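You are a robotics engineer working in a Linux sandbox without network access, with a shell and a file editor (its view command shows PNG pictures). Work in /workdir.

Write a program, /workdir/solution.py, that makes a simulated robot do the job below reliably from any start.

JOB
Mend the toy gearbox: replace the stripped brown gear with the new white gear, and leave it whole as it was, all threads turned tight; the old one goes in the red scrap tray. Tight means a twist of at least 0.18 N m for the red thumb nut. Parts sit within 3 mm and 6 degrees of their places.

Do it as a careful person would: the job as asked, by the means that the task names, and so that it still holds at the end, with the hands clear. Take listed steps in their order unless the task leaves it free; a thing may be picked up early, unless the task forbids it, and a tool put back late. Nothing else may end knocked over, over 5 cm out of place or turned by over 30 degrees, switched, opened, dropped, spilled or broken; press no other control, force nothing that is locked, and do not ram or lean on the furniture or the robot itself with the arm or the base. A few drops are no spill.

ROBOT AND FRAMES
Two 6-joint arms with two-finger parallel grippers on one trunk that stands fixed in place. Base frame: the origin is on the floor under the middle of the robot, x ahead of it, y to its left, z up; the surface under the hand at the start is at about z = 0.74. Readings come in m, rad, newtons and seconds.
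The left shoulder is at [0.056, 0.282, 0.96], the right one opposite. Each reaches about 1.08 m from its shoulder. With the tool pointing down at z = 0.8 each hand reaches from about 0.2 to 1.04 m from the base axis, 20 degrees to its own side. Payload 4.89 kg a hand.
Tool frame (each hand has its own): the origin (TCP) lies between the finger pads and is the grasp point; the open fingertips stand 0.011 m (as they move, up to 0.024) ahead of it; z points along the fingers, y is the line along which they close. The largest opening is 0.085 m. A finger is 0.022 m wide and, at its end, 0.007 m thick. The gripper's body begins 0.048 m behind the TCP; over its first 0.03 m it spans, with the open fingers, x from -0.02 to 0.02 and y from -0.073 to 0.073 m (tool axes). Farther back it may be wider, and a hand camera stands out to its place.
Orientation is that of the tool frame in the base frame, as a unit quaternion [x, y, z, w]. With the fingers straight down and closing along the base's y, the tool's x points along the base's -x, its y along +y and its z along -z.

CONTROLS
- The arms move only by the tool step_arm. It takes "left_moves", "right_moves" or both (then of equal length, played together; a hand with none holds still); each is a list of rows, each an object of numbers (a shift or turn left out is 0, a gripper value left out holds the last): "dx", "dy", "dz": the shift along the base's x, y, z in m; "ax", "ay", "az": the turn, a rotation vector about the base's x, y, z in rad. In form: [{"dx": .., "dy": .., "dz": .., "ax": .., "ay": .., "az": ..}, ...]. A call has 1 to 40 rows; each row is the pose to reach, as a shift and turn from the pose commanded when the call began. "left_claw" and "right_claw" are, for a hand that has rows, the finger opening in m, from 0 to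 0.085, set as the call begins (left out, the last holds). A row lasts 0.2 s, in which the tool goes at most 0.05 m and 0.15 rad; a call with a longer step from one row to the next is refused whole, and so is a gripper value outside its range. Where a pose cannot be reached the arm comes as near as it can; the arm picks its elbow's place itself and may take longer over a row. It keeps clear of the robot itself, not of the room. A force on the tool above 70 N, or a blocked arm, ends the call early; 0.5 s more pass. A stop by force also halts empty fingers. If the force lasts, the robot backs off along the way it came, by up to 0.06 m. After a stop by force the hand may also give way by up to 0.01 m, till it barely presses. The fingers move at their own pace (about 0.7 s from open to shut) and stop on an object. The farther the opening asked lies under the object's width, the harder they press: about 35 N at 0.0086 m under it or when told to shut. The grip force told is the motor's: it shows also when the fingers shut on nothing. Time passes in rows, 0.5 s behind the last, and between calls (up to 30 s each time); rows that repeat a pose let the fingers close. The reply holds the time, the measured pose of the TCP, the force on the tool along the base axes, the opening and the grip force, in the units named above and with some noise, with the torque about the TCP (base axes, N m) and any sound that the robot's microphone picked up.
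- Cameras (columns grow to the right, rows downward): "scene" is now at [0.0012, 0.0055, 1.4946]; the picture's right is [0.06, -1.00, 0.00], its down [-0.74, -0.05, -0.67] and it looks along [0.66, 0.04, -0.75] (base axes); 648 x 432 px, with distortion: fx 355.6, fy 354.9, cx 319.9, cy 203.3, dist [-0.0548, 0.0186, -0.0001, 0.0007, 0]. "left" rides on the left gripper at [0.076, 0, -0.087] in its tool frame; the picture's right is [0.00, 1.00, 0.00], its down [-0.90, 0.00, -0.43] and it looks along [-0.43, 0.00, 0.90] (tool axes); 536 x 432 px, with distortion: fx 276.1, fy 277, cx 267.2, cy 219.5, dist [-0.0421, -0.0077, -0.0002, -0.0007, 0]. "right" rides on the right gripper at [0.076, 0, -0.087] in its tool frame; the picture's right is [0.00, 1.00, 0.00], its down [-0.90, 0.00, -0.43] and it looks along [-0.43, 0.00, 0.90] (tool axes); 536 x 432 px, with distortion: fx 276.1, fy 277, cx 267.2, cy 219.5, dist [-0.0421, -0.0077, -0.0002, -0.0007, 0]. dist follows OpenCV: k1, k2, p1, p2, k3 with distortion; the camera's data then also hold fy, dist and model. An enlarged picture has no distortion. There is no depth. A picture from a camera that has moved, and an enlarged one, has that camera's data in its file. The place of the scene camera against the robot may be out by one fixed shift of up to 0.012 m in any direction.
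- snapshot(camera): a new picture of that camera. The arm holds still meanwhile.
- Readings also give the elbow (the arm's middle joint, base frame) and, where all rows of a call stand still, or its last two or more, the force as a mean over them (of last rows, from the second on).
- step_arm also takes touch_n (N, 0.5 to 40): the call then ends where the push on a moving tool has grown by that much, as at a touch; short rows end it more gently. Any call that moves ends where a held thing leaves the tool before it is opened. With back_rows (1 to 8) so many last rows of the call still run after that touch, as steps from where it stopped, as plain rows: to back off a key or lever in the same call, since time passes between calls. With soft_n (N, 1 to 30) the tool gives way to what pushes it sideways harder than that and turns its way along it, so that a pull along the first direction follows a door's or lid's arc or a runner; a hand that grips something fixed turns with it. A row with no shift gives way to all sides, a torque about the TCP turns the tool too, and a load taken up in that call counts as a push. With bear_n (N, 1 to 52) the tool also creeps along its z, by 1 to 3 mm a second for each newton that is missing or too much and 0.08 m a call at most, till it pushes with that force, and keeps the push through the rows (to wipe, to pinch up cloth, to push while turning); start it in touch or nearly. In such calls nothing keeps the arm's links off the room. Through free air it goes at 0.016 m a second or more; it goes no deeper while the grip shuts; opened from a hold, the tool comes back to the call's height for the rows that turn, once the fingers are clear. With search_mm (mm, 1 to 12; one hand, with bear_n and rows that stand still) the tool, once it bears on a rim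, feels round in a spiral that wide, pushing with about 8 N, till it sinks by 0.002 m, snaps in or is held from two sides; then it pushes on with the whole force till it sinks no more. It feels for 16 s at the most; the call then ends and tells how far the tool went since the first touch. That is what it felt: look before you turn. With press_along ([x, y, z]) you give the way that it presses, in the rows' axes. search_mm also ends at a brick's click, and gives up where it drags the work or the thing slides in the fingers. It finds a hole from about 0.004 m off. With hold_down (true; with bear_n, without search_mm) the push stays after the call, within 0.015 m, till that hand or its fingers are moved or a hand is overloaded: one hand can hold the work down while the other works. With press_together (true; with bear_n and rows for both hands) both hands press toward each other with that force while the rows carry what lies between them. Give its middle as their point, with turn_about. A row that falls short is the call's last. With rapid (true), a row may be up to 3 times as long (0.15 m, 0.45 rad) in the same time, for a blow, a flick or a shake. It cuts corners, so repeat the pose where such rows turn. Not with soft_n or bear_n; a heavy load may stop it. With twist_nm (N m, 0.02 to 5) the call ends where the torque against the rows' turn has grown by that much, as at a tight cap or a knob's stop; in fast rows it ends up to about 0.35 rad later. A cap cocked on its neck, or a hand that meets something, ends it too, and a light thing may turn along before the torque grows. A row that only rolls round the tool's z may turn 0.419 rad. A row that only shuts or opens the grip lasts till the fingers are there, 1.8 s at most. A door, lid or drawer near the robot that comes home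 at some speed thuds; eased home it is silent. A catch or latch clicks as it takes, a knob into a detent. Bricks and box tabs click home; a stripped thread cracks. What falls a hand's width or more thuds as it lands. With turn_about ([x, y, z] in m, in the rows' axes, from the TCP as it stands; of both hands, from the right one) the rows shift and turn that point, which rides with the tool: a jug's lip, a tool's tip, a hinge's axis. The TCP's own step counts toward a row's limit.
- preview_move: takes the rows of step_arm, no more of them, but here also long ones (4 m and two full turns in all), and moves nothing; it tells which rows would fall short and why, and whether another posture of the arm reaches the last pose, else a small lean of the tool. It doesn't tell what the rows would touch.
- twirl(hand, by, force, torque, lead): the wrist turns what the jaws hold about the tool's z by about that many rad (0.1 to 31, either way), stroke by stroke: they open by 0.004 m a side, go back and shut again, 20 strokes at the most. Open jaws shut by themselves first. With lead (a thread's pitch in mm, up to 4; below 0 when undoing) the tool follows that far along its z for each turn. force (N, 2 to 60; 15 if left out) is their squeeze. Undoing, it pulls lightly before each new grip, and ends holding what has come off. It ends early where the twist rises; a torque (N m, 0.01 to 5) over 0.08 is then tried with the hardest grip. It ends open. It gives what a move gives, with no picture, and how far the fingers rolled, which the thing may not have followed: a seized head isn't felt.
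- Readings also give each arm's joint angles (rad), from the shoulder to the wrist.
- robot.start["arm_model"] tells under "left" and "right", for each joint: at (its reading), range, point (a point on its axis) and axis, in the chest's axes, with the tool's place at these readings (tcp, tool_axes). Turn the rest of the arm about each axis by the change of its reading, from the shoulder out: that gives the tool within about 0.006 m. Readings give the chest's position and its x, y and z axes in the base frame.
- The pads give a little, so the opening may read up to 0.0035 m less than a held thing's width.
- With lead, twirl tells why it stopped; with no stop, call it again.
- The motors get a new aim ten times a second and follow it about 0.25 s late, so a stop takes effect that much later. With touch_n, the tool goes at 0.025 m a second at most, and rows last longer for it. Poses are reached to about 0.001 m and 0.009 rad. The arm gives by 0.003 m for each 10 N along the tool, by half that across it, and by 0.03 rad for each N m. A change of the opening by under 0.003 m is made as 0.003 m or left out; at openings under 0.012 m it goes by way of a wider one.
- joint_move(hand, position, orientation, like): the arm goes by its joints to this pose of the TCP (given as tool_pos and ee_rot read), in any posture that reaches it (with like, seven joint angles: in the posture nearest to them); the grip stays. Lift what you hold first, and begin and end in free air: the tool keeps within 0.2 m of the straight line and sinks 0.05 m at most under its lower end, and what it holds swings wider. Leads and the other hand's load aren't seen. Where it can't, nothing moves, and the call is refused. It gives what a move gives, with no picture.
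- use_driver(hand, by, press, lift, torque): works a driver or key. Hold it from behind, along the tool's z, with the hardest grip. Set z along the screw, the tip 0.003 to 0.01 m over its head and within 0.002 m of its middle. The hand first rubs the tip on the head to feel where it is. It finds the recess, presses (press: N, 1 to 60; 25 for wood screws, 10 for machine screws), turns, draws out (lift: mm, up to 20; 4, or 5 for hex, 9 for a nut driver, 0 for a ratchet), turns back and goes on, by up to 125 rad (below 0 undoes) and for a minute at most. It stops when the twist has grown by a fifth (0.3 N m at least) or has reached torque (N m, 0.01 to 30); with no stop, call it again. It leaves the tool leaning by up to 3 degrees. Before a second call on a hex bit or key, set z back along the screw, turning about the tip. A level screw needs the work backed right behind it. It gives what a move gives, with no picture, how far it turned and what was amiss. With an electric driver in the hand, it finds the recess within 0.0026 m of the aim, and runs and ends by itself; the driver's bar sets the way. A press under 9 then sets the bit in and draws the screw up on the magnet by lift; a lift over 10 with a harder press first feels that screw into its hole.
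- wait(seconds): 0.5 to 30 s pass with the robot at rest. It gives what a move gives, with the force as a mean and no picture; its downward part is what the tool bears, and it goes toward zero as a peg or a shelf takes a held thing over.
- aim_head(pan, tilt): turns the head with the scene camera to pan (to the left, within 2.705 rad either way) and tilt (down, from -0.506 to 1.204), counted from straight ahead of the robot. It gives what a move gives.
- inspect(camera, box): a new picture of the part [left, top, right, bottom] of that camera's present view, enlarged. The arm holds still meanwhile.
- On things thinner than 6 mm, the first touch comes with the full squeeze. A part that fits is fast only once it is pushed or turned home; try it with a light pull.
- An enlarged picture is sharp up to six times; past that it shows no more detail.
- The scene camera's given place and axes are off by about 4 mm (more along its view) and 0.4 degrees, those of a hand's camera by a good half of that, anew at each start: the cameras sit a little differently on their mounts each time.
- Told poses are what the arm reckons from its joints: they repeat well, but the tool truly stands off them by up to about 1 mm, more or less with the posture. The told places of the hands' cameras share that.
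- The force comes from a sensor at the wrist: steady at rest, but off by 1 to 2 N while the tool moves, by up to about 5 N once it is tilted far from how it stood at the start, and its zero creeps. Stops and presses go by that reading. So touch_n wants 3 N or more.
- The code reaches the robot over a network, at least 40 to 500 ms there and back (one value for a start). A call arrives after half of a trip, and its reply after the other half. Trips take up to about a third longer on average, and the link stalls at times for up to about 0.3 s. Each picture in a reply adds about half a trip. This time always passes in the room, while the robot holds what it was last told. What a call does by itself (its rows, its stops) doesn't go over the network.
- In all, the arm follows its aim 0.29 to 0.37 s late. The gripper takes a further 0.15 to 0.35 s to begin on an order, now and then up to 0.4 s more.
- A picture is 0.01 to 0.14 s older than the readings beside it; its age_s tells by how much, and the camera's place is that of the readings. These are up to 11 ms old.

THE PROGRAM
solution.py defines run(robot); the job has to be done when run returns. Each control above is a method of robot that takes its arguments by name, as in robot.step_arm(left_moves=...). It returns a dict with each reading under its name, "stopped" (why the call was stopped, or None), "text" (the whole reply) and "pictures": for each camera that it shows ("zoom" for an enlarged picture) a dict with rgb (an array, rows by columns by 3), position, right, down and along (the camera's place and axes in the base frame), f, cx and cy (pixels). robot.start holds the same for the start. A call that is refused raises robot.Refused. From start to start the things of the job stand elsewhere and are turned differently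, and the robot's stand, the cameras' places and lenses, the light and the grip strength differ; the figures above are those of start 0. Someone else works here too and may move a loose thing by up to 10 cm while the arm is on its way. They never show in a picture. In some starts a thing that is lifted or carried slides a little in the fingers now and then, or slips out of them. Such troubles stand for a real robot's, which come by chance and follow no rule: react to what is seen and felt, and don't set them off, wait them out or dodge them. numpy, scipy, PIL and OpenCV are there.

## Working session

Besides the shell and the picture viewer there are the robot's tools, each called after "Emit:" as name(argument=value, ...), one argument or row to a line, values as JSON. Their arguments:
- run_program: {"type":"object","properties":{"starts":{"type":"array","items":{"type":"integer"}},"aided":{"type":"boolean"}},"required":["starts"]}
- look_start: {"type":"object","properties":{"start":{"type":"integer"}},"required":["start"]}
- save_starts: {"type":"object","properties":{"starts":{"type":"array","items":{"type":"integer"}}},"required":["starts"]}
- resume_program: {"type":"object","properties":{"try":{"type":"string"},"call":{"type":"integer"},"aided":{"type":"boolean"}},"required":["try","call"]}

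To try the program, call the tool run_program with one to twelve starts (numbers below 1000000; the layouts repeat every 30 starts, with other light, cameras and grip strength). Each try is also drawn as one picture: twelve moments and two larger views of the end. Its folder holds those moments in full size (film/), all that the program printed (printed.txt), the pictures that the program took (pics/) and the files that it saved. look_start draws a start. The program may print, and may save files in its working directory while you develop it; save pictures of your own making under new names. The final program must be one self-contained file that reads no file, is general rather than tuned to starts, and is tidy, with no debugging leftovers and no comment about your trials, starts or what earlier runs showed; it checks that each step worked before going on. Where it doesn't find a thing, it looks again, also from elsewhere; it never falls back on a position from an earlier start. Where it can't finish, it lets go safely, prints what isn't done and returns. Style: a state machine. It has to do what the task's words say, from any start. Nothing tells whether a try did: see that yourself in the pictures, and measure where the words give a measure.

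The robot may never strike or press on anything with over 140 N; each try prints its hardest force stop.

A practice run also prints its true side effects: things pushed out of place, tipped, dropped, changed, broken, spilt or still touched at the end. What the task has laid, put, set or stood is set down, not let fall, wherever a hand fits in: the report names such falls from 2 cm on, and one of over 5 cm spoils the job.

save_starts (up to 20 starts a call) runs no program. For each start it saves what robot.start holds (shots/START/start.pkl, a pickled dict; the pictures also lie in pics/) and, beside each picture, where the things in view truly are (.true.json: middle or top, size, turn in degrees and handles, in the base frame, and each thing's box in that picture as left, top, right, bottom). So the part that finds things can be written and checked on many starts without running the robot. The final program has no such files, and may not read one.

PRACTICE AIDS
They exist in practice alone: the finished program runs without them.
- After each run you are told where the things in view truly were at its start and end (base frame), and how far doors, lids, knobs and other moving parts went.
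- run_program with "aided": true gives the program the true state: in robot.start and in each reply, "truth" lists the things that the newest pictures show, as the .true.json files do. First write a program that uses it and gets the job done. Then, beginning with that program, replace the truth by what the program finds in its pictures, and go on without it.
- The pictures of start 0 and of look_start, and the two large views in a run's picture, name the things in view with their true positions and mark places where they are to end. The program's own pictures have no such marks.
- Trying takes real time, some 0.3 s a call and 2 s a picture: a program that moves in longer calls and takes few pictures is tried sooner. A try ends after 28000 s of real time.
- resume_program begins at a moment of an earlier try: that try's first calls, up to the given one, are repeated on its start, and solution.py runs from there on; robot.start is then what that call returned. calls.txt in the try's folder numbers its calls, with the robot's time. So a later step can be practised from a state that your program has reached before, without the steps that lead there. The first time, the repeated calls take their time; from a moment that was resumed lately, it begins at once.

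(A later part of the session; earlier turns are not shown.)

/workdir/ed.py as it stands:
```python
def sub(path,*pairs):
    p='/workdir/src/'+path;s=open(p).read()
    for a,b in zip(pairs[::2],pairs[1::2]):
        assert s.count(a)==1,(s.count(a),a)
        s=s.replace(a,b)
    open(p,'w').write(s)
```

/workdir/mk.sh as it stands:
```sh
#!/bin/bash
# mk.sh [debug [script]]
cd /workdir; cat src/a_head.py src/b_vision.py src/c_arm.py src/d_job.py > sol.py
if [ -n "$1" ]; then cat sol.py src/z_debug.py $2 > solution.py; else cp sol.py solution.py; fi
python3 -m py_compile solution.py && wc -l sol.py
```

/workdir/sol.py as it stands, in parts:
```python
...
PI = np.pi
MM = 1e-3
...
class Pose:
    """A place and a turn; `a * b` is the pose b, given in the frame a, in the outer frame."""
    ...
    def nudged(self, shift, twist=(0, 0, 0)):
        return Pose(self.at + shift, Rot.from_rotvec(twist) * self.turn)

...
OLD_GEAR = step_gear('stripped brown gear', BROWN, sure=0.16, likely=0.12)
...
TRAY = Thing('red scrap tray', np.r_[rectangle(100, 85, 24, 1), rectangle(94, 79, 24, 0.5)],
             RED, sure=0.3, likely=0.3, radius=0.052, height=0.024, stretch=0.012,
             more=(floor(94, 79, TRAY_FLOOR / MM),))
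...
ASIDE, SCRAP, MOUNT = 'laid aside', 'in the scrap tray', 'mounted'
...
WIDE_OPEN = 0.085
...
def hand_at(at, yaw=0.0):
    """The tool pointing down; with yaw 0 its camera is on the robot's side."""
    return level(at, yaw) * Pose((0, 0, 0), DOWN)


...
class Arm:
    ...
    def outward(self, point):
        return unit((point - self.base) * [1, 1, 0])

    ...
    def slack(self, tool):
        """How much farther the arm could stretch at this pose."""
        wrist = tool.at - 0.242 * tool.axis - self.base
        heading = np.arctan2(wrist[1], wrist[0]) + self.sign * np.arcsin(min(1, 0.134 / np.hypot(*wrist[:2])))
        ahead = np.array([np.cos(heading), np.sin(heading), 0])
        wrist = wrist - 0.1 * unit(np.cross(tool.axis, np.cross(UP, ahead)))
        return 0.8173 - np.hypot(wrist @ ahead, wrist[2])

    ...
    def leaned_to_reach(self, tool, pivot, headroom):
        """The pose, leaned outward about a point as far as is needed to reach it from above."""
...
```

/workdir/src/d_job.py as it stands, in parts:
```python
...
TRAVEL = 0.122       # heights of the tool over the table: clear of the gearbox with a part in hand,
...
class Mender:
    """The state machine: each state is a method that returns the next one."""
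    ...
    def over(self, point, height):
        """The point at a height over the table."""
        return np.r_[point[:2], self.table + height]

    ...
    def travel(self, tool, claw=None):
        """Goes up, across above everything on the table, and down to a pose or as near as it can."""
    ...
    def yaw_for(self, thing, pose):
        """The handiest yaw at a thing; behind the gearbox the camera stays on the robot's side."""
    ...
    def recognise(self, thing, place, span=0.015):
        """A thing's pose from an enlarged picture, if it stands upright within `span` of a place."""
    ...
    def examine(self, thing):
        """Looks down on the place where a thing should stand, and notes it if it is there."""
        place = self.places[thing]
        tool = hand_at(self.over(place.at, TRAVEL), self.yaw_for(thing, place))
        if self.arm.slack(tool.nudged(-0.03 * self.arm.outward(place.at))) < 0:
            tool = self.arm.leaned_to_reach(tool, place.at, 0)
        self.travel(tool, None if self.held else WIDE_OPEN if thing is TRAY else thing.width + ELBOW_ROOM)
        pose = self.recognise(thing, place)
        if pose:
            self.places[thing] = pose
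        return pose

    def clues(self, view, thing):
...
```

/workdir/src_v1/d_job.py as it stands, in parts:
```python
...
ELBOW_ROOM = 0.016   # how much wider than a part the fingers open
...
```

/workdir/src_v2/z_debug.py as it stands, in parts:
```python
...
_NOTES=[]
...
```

View /workdir/my/ends_038.png

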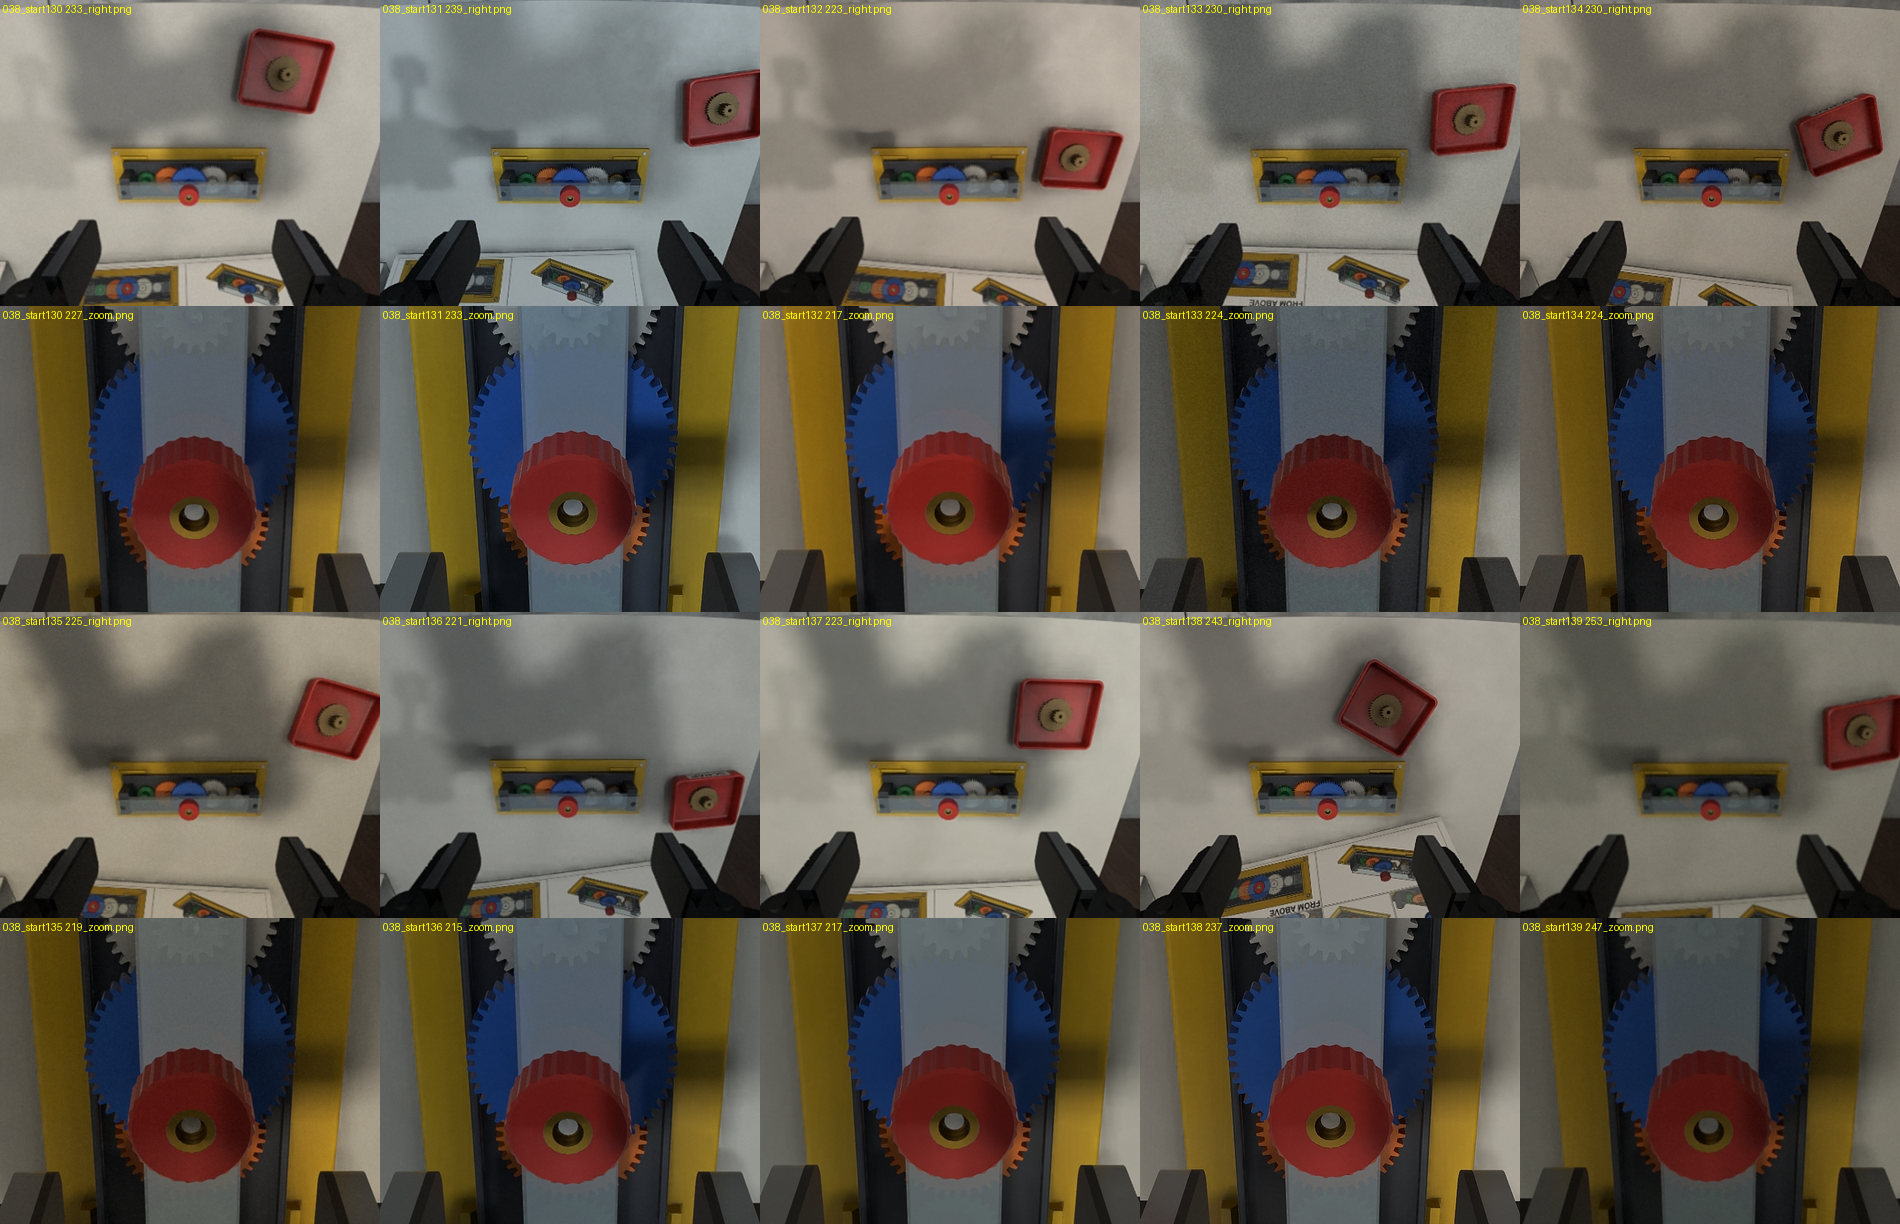

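View /workdir/my/ends_040.png

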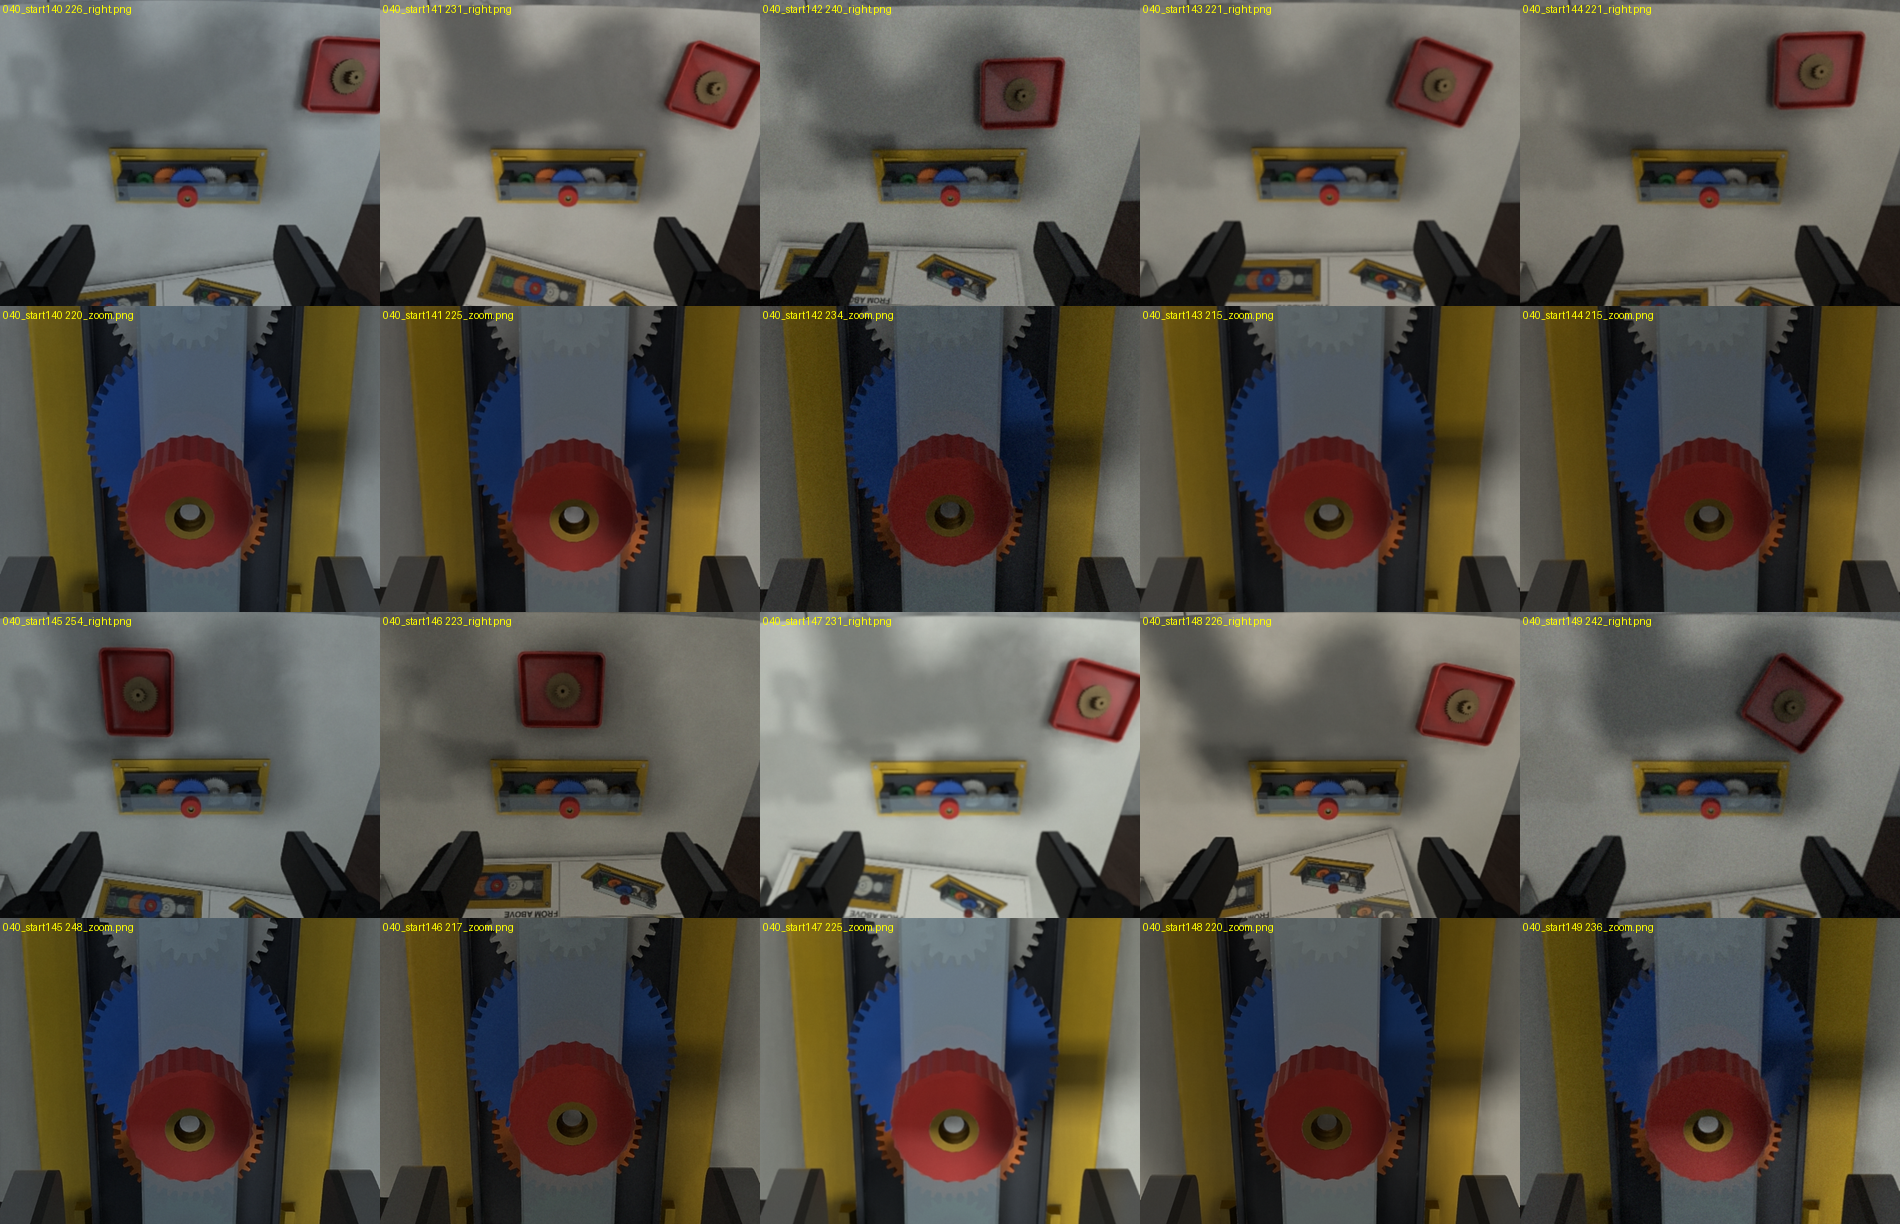

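```bash
cd /workdir && python3 - <<'E'
from ed import sub
sub('d_job.py','''        """Looks down on the place where a thing should stand, and notes it if it is there."""
        place = self.places[thing]
        tool = hand_at(self.over(place.at, TRAVEL), self.yaw_for(thing, place))
        if self.arm.slack(tool.nudged(-0.03 * self.arm.outward(place.at))) < 0:
            tool = self.arm.leaned_to_reach(tool, place.at, 0)
        self.travel(tool, None if self.held else WIDE_OPEN if thing is TRAY else thing.width + ELBOW_ROOM)
        pose = self.recognise(thing, place)
        if pose:
            self.places[thing] = pose
        return pose
''','''        """Looks down on the place where a thing should stand, and follows it till two looks agree."""
        for _ in range(5):
            place = self.places[thing]
            tool = hand_at(self.over(place.at, TRAVEL), self.yaw_for(thing, place))
            if self.arm.slack(tool.nudged(-0.03 * self.arm.outward(place.at))) < 0:
                tool = self.arm.leaned_to_reach(tool, place.at, 0)
            self.travel(tool, None if self.held else WIDE_OPEN if thing is TRAY else thing.width + ELBOW_ROOM)
            pose = self.recognise(thing, place)
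            if not pose:
                break
            self.places[thing] = pose
            if np.linalg.norm(pose.at - place.at) < 4 * MM:
                return pose
        return None
''')
E
cat > traymv.py <<'E'

# a wrong tray place just before the gear is laid in
def _setup(m):
    rng=np.random.default_rng(int(abs(m.robot.start['right_tool_pos'][0])*1e4))
    f=Mender.scrap;done=[]
    def scrap(s):
        if not done:
            done.append(1);r=rng.choice([.025,.035,.045,.07]);a=rng.choice([0,PI/2,PI,-PI/2,.7])
            s.places[TRAY]=s.places[TRAY]*Pose([r*np.cos(a),r*np.sin(a),0]);_NOTES.append('tray off %.0f at %.1f'%(r*1e3,a))
        return f(s)
    Mender.scrap=scrap
    g=Mender.next_step
    def next_step(s):
        if s.goal==SCRAP:
            _NOTES.append('gear-tray %s'%((np.array(_T[OLD_GEAR.name]['centre'])-_T[TRAY.name]['centre'])*1e3));return None
        return g(s)
    Mender.next_step=next_step
E
./mk.sh debug traymv.py
```

```text
1319 sol.py
```

Emit:
run_program(
  starts=[142,49,55,95,136,145,138,30],
  aided=true,
)

```text
start 142: the program ran to its end; ended at 487 s after 140 calls; force stops 0; side effects: none; picture: runs/044_start142/film.png
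truly, at the start (base frame, m): gearbox case middle [0.722, -0.03, 0.776], turned -90.0 degrees; new white gear middle [0.602, -0.06, 0.751], turned 54.0 degrees; orange gear middle [0.722, -0.059, 0.759], turned -90.0 degrees; green gear middle [0.722, -0.092, 0.762], turned -90.0 degrees; blue gear middle [0.722, -0.03, 0.768], turned -90.0 degrees; clear bridge middle [0.722, -0.03, 0.791], turned -90.0 degrees; red thumb nut middle [0.722, -0.03, 0.803], turned -90.0 degrees; stripped brown gear middle [0.722, 0.003, 0.763], turned -90.0 degrees; scrap tray top [0.602, 0.061, 0.744], turned -88.0 degrees; red lamp lens middle [0.587, -0.405, 0.747], turned -90.0 degrees; green power button middle [0.587, -0.46, 0.752], turned -90.0 degrees; circuit board middle [0.702, -0.395, 0.748], turned 0.0 degrees; red scrap tray middle [0.602, 0.061, 0.752], turned -88.0 degrees; handset case middle [0.597, -0.58, 0.748], turned -90.0 degrees; gearbox leaflet middle [0.948, -0.126, 0.873], turned -93.0 degrees
truly, at the end (base frame, m): gearbox case middle [0.721, -0.031, 0.776], turned -90.0 degrees; new white gear middle [0.602, -0.06, 0.751], turned 54.0 degrees; orange gear middle [0.722, -0.059, 0.759], turned -90.0 degrees; green gear middle [0.722, -0.092, 0.762], turned -90.0 degrees; blue gear middle [0.696, 0.148, 0.756], turned -113.0 degrees; clear bridge middle [0.555, -0.186, 0.745], turned -90.0 degrees; red thumb nut middle [0.605, -0.134, 0.747], turned 89.0 degrees; stripped brown gear middle [0.602, 0.062, 0.755], turned -80.0 degrees; scrap tray top [0.602, 0.061, 0.744], turned -88.0 degrees; red scrap tray middle [0.602, 0.061, 0.752], turned -88.0 degrees; gearbox leaflet middle [0.948, -0.126, 0.873], turned -93.0 degrees
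Trying again: stopped in row 14 (right hand): the held thing left the tool; the commanded pose is now the measured one.
Trying again: stopped in row 7 (right hand): the held thing left the tool; the commanded pose is now the measured one.
VERDICT BAD ['red thumb nut', 'clear bridge', 'blue gear', 'new white gear'] t=486 ['tray off 25 at 0.0', 'gear-tray [0. 1. 3.]']

start 49: the program ran to its end; ended at 439 s after 123 calls; force stops 0; side effects: none; picture: runs/044_start49/film.png
truly, at the start (base frame, m): gearbox case middle [0.872, -0.03, 0.776], turned -90.0 degrees; new white gear middle [0.713, -0.047, 0.751], turned -150.0 degrees; orange gear middle [0.872, -0.059, 0.759], turned -90.0 degrees; green gear middle [0.872, -0.092, 0.762], turned -90.0 degrees; blue gear middle [0.872, -0.03, 0.768], turned -90.0 degrees; clear bridge middle [0.872, -0.03, 0.791], turned -90.0 degrees; red thumb nut middle [0.872, -0.03, 0.803], turned -90.0 degrees; stripped brown gear middle [0.872, 0.003, 0.763], turned -90.0 degrees; scrap tray top [0.782, 0.174, 0.744], turned -78.0 degrees; red lamp lens middle [0.737, -0.405, 0.747], turned -90.0 degrees; green power button middle [0.737, -0.46, 0.752], turned -90.0 degrees; circuit board middle [0.852, -0.395, 0.748], turned 0.0 degrees; red scrap tray middle [0.782, 0.174, 0.752], turned -78.0 degrees
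truly, at the end (base frame, m): gearbox case middle [0.873, -0.03, 0.776], turned -90.0 degrees; new white gear middle [0.713, -0.047, 0.751], turned -150.0 degrees; orange gear middle [0.873, -0.059, 0.759], turned -90.0 degrees; green gear middle [0.873, -0.092, 0.762], turned -90.0 degrees; blue gear middle [0.737, 0.052, 0.756], turned -90.0 degrees; clear bridge middle [0.763, -0.177, 0.745], turned -90.0 degrees; red thumb nut middle [0.767, -0.008, 0.747], turned 91.0 degrees; stripped brown gear middle [0.78, 0.172, 0.755], turned 61.0 degrees; scrap tray top [0.782, 0.174, 0.744], turned -78.0 degrees; red scrap tray middle [0.782, 0.174, 0.752], turned -78.0 degrees
Trying again: the scrap tray is not to be seen in its place.
VERDICT BAD ['red thumb nut', 'clear bridge', 'blue gear', 'new white gear'] t=439 ['tray off 70 at -1.6', 'gear-tray [-2. -2.  3.]']

start 55: the program ran to its end; ended at 385 s after 121 calls; force stops 0; side effects: none; picture: runs/044_start55/film.png
truly, at the start (base frame, m): gearbox case middle [0.772, -0.13, 0.776], turned -90.0 degrees; new white gear middle [0.881, 0.007, 0.751], turned 46.0 degrees; orange gear middle [0.772, -0.158, 0.759], turned -90.0 degrees; green gear middle [0.772, -0.191, 0.762], turned -90.0 degrees; blue gear middle [0.772, -0.13, 0.768], turned -90.0 degrees; clear bridge middle [0.772, -0.13, 0.791], turned -90.0 degrees; red thumb nut middle [0.772, -0.13, 0.803], turned -90.0 degrees; stripped brown gear middle [0.772, -0.096, 0.763], turned -90.0 degrees; scrap tray top [0.641, -0.194, 0.744], turned -2.0 degrees; red lamp lens middle [0.637, -0.505, 0.747], turned -90.0 degrees; red scrap tray middle [0.641, -0.194, 0.752], turned -2.0 degrees; green power button middle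 [0.637, -0.56, 0.752], turned -90.0 degrees; circuit board middle [0.752, -0.495, 0.748], turned 0.0 degrees; handset case middle [0.647, -0.68, 0.748], turned -90.0 degrees
truly, at the end (base frame, m): gearbox case middle [0.773, -0.13, 0.776], turned -90.0 degrees; new white gear middle [0.881, 0.007, 0.751], turned 46.0 degrees; orange gear middle [0.772, -0.158, 0.759], turned -90.0 degrees; green gear middle [0.773, -0.191, 0.762], turned -90.0 degrees; blue gear middle [0.682, 0.02, 0.756], turned -90.0 degrees; clear bridge middle [0.615, -0.007, 0.745], turned -90.0 degrees; red thumb nut middle [0.67, -0.084, 0.747], turned 98.0 degrees; stripped brown gear middle [0.642, -0.193, 0.755], turned -89.0 degrees; scrap tray top [0.641, -0.194, 0.744], turned -2.0 degrees; red scrap tray middle [0.641, -0.194, 0.752], turned -2.0 degrees; circuit board middle [0.752, -0.495, 0.748], turned 0.0 degrees; green power button middle [0.637, -0.56, 0.752], turned -90.0 degrees; gearbox leaflet middle [1.06, -0.111, 0.873], turned -100.0 degrees
Trying again: stopped in row 33 (right hand): the held thing left the tool; the commanded pose is now the measured one.
Trying again: the scrap tray is not to be seen in its place.
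VERDICT BAD ['red thumb nut', 'clear bridge', 'blue gear', 'new white gear'] t=385 ['tray off 35 at 3.1', 'gear-tray [1. 1. 3.]']

start 95: the program ran to its end; ended at 437 s after 127 calls; force stops 0; side effects: none; picture: runs/044_start95/film.png
truly, at the start (base frame, m): gearbox case middle [0.872, -0.03, 0.776], turned -90.0 degrees; new white gear middle [0.806, -0.239, 0.751], turned 180.0 degrees; orange gear middle [0.872, -0.059, 0.759], turned -90.0 degrees; green gear middle [0.872, -0.092, 0.762], turned -90.0 degrees; blue gear middle [0.872, -0.03, 0.768], turned -90.0 degrees; clear bridge middle [0.872, -0.03, 0.791], turned -90.0 degrees; red thumb nut middle [0.872, -0.03, 0.803], turned -90.0 degrees; stripped brown gear middle [0.872, 0.003, 0.763], turned -90.0 degrees; scrap tray top [0.971, 0.005, 0.744], turned -179.0 degrees; red lamp lens middle [0.737, -0.405, 0.747], turned -90.0 degrees; green power button middle [0.737, -0.46, 0.752], turned -90.0 degrees; circuit board middle [0.852, -0.395, 0.748], turned 0.0 degrees; handset case middle [0.747, -0.58, 0.748], turned -90.0 degrees; handset cover middle [0.977, -0.58, 0.76], turned -90.0 degrees; nine-volt battery middle [0.747, -0.72, 0.748], turned -90.0 degrees
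truly, at the end (base frame, m): gearbox case middle [0.871, -0.03, 0.776], turned -90.0 degrees; new white gear middle [0.806, -0.239, 0.751], turned 180.0 degrees; orange gear middle [0.871, -0.058, 0.759], turned -90.0 degrees; green gear middle [0.871, -0.091, 0.762], turned -90.0 degrees; blue gear middle [0.756, -0.175, 0.756], turned -89.0 degrees; clear bridge middle [0.727, -0.03, 0.745], turned -90.0 degrees; red thumb nut middle [0.782, -0.021, 0.747], turned 89.0 degrees; stripped brown gear middle [0.966, 0.002, 0.755], turned 26.0 degrees; scrap tray top [0.971, 0.005, 0.744], turned -179.0 degrees; red scrap tray middle [0.971, 0.005, 0.752], turned -179.0 degrees; gearbox leaflet middle [1.191, 0.009, 0.873], turned -82.0 degrees
Trying again: the scrap tray is not to be seen in its place.
VERDICT BAD ['red thumb nut', 'clear bridge', 'blue gear', 'new white gear'] t=436 ['tray off 70 at 3.1', 'gear-tray [-5. -3.  3.]']

start 136: the program ran to its end; ended at 409 s after 123 calls; force stops 0; side effects: none; picture: runs/044_start136/film.png
truly, at the start (base frame, m): gearbox case middle [0.672, -0.13, 0.776], turned -90.0 degrees; new white gear middle [0.654, -0.302, 0.751], turned 176.0 degrees; orange gear middle [0.672, -0.159, 0.759], turned -90.0 degrees; green gear middle [0.672, -0.192, 0.762], turned -90.0 degrees; blue gear middle [0.672, -0.13, 0.768], turned -90.0 degrees; clear bridge middle [0.672, -0.13, 0.791], turned -90.0 degrees; red thumb nut middle [0.672, -0.13, 0.803], turned -90.0 degrees; stripped brown gear middle [0.672, -0.097, 0.763], turned -90.0 degrees; scrap tray top [0.69, 0.076, 0.744], turned -84.0 degrees; red scrap tray middle [0.69, 0.076, 0.752], turned -84.0 degrees; red lamp lens middle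 [0.537, -0.505, 0.747], turned -90.0 degrees; circuit board middle [0.652, -0.495, 0.748], turned 0.0 degrees; green power button middle [0.537, -0.56, 0.752], turned -90.0 degrees
truly, at the end (base frame, m): gearbox case middle [0.671, -0.13, 0.776], turned -90.0 degrees; new white gear middle [0.654, -0.302, 0.751], turned 176.0 degrees; orange gear middle [0.671, -0.158, 0.759], turned -90.0 degrees; green gear middle [0.672, -0.192, 0.762], turned -90.0 degrees; blue gear middle [0.57, -0.003, 0.756], turned -89.0 degrees; clear bridge middle [0.518, -0.131, 0.745], turned -90.0 degrees; red thumb nut middle [0.572, -0.12, 0.747], turned 90.0 degrees; stripped brown gear middle [0.689, 0.078, 0.755], turned -90.0 degrees; scrap tray top [0.69, 0.077, 0.744], turned -84.0 degrees; red scrap tray middle [0.69, 0.077, 0.752], turned -84.0 degrees; gearbox leaflet middle [0.936, -0.152, 0.873], turned -80.0 degrees
Trying again: the scrap tray is not to be seen in its place.
VERDICT BAD ['red thumb nut', 'clear bridge', 'blue gear', 'new white gear'] t=409 ['tray off 35 at 1.6', 'gear-tray [-1.  1.  3.]']

start 145: the program ran to its end; ended at 461 s after 123 calls; force stops 0; side effects: none; picture: runs/044_start145/film.png
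truly, at the start (base frame, m): gearbox case middle [0.772, -0.13, 0.776], turned -90.0 degrees; new white gear middle [0.881, 0.007, 0.751], turned 46.0 degrees; orange gear middle [0.772, -0.158, 0.759], turned -90.0 degrees; green gear middle [0.772, -0.191, 0.762], turned -90.0 degrees; blue gear middle [0.772, -0.13, 0.768], turned -90.0 degrees; clear bridge middle [0.772, -0.13, 0.791], turned -90.0 degrees; red thumb nut middle [0.772, -0.13, 0.803], turned -90.0 degrees; stripped brown gear middle [0.772, -0.096, 0.763], turned -90.0 degrees; scrap tray top [0.641, -0.194, 0.744], turned -2.0 degrees; red lamp lens middle [0.637, -0.505, 0.747], turned -90.0 degrees; circuit board middle [0.752, -0.495, 0.748], turned 0.0 degrees; red scrap tray middle [0.641, -0.194, 0.752], turned -2.0 degrees; green power button middle [0.637, -0.56, 0.752], turned -90.0 degrees; handset case middle [0.647, -0.68, 0.748], turned -90.0 degrees
truly, at the end (base frame, m): gearbox case middle [0.771, -0.129, 0.776], turned -90.0 degrees; new white gear middle [0.881, 0.007, 0.751], turned 46.0 degrees; orange gear middle [0.771, -0.158, 0.759], turned -90.0 degrees; green gear middle [0.771, -0.191, 0.762], turned -90.0 degrees; blue gear middle [0.676, 0.016, 0.756], turned -89.0 degrees; clear bridge middle [0.609, -0.018, 0.745], turned -90.0 degrees; red thumb nut middle [0.662, -0.087, 0.747], turned 88.0 degrees; stripped brown gear middle [0.641, -0.193, 0.755], turned -80.0 degrees; scrap tray top [0.641, -0.194, 0.744], turned -2.0 degrees; red scrap tray middle [0.641, -0.194, 0.752], turned -2.0 degrees; circuit board middle [0.752, -0.495, 0.748], turned 0.0 degrees; green power button middle [0.637, -0.56, 0.752], turned -90.0 degrees; gearbox leaflet middle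 [1.06, -0.111, 0.873], turned -100.0 degrees
Trying again: the scrap tray is not to be seen in its place.
VERDICT BAD ['red thumb nut', 'clear bridge', 'blue gear', 'new white gear'] t=460 ['tray off 45 at -1.6', 'gear-tray [0. 1. 3.]']

start 138: the program ran to its end; ended at 396 s after 106 calls; force stops 0; side effects: none; picture: runs/044_start138/film.png
truly, at the start (base frame, m): gearbox case middle [0.772, -0.08, 0.776], turned -90.0 degrees; new white gear middle [0.699, -0.264, 0.751], turned 97.0 degrees; orange gear middle [0.772, -0.109, 0.759], turned -90.0 degrees; green gear middle [0.772, -0.142, 0.762], turned -90.0 degrees; blue gear middle [0.772, -0.08, 0.768], turned -90.0 degrees; clear bridge middle [0.772, -0.08, 0.791], turned -90.0 degrees; red thumb nut middle [0.772, -0.08, 0.803], turned -90.0 degrees; stripped brown gear middle [0.772, -0.047, 0.763], turned -90.0 degrees; scrap tray top [0.657, -0.005, 0.744], turned 61.0 degrees; red lamp lens middle [0.637, -0.455, 0.747], turned -90.0 degrees; green power button middle [0.637, -0.51, 0.752], turned -90.0 degrees; circuit board middle [0.752, -0.445, 0.748], turned 0.0 degrees; red scrap tray middle [0.657, -0.005, 0.752], turned 61.0 degrees; handset case middle [0.647, -0.63, 0.748], turned -90.0 degrees; handset cover middle [0.877, -0.63, 0.76], turned -90.0 degrees; nine-volt battery middle [0.647, -0.77, 0.748], turned -90.0 degrees
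truly, at the end (base frame, m): gearbox case middle [0.772, -0.08, 0.776], turned -90.0 degrees; new white gear middle [0.699, -0.264, 0.751], turned 97.0 degrees; orange gear middle [0.772, -0.109, 0.759], turned -90.0 degrees; green gear middle [0.771, -0.142, 0.762], turned -90.0 degrees; blue gear middle [0.726, 0.09, 0.756], turned -90.0 degrees; clear bridge middle [0.601, -0.178, 0.745], turned -90.0 degrees; red thumb nut middle [0.655, -0.122, 0.747], turned 90.0 degrees; stripped brown gear middle [0.658, -0.005, 0.755], turned -90.0 degrees; scrap tray top [0.657, -0.005, 0.744], turned 61.0 degrees; red scrap tray middle [0.657, -0.005, 0.752], turned 61.0 degrees; gearbox leaflet middle [0.97, -0.075, 0.873], turned -74.0 degrees
VERDICT BAD ['red thumb nut', 'clear bridge', 'blue gear', 'new white gear'] t=395 ['tray off 25 at 1.6', 'gear-tray [1. 0. 3.]']

start 30: the program ran to its end; ended at 447 s after 118 calls; force stops 0; side effects: none; picture: runs/044_start30/film.png
truly, at the start (base frame, m): gearbox case middle [0.722, 0.02, 0.776], turned -90.0 degrees; new white gear middle [0.615, 0.086, 0.751], turned 137.0 degrees; orange gear middle [0.722, -0.009, 0.759], turned -90.0 degrees; green gear middle [0.722, -0.042, 0.762], turned -90.0 degrees; blue gear middle [0.722, 0.02, 0.768], turned -90.0 degrees; clear bridge middle [0.722, 0.02, 0.791], turned -90.0 degrees; red thumb nut middle [0.722, 0.02, 0.803], turned -90.0 degrees; stripped brown gear middle [0.722, 0.053, 0.763], turned -90.0 degrees; scrap tray top [0.59, 0.222, 0.744], turned -88.0 degrees; red scrap tray middle [0.59, 0.222, 0.752], turned -88.0 degrees; red lamp lens middle [0.587, -0.355, 0.747], turned -90.0 degrees; circuit board middle [0.702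, -0.345, 0.748], turned 0.0 degrees; green power button middle [0.587, -0.41, 0.752], turned -90.0 degrees
truly, at the end (base frame, m): gearbox case middle [0.722, 0.02, 0.776], turned -90.0 degrees; new white gear middle [0.615, 0.086, 0.751], turned 137.0 degrees; orange gear middle [0.722, -0.009, 0.759], turned -89.0 degrees; green gear middle [0.723, -0.042, 0.762], turned -90.0 degrees; blue gear middle [0.722, -0.169, 0.756], turned -88.0 degrees; clear bridge middle [0.548, 0.013, 0.745], turned -90.0 degrees; red thumb nut middle [0.62, 0.011, 0.747], turned 95.0 degrees; stripped brown gear middle [0.59, 0.223, 0.755], turned -89.0 degrees; scrap tray top [0.59, 0.222, 0.744], turned -88.0 degrees; red scrap tray middle [0.59, 0.222, 0.752], turned -88.0 degrees
VERDICT BAD ['red thumb nut', 'clear bridge', 'blue gear', 'new white gear'] t=447 ['tray off 35 at 3.1', 'gear-tray [0. 1. 3.]']
```

```bash
cd /workdir && ./mk.sh && md5sum solution.py && awk 'length>120' solution.py | wc -l && grep -nE "truth|open\(|pickle|_LOG" solution.py
```

```text
1319 sol.py
2834178a76a9a223d4ace03d1c1c5eaf  solution.py
0
```

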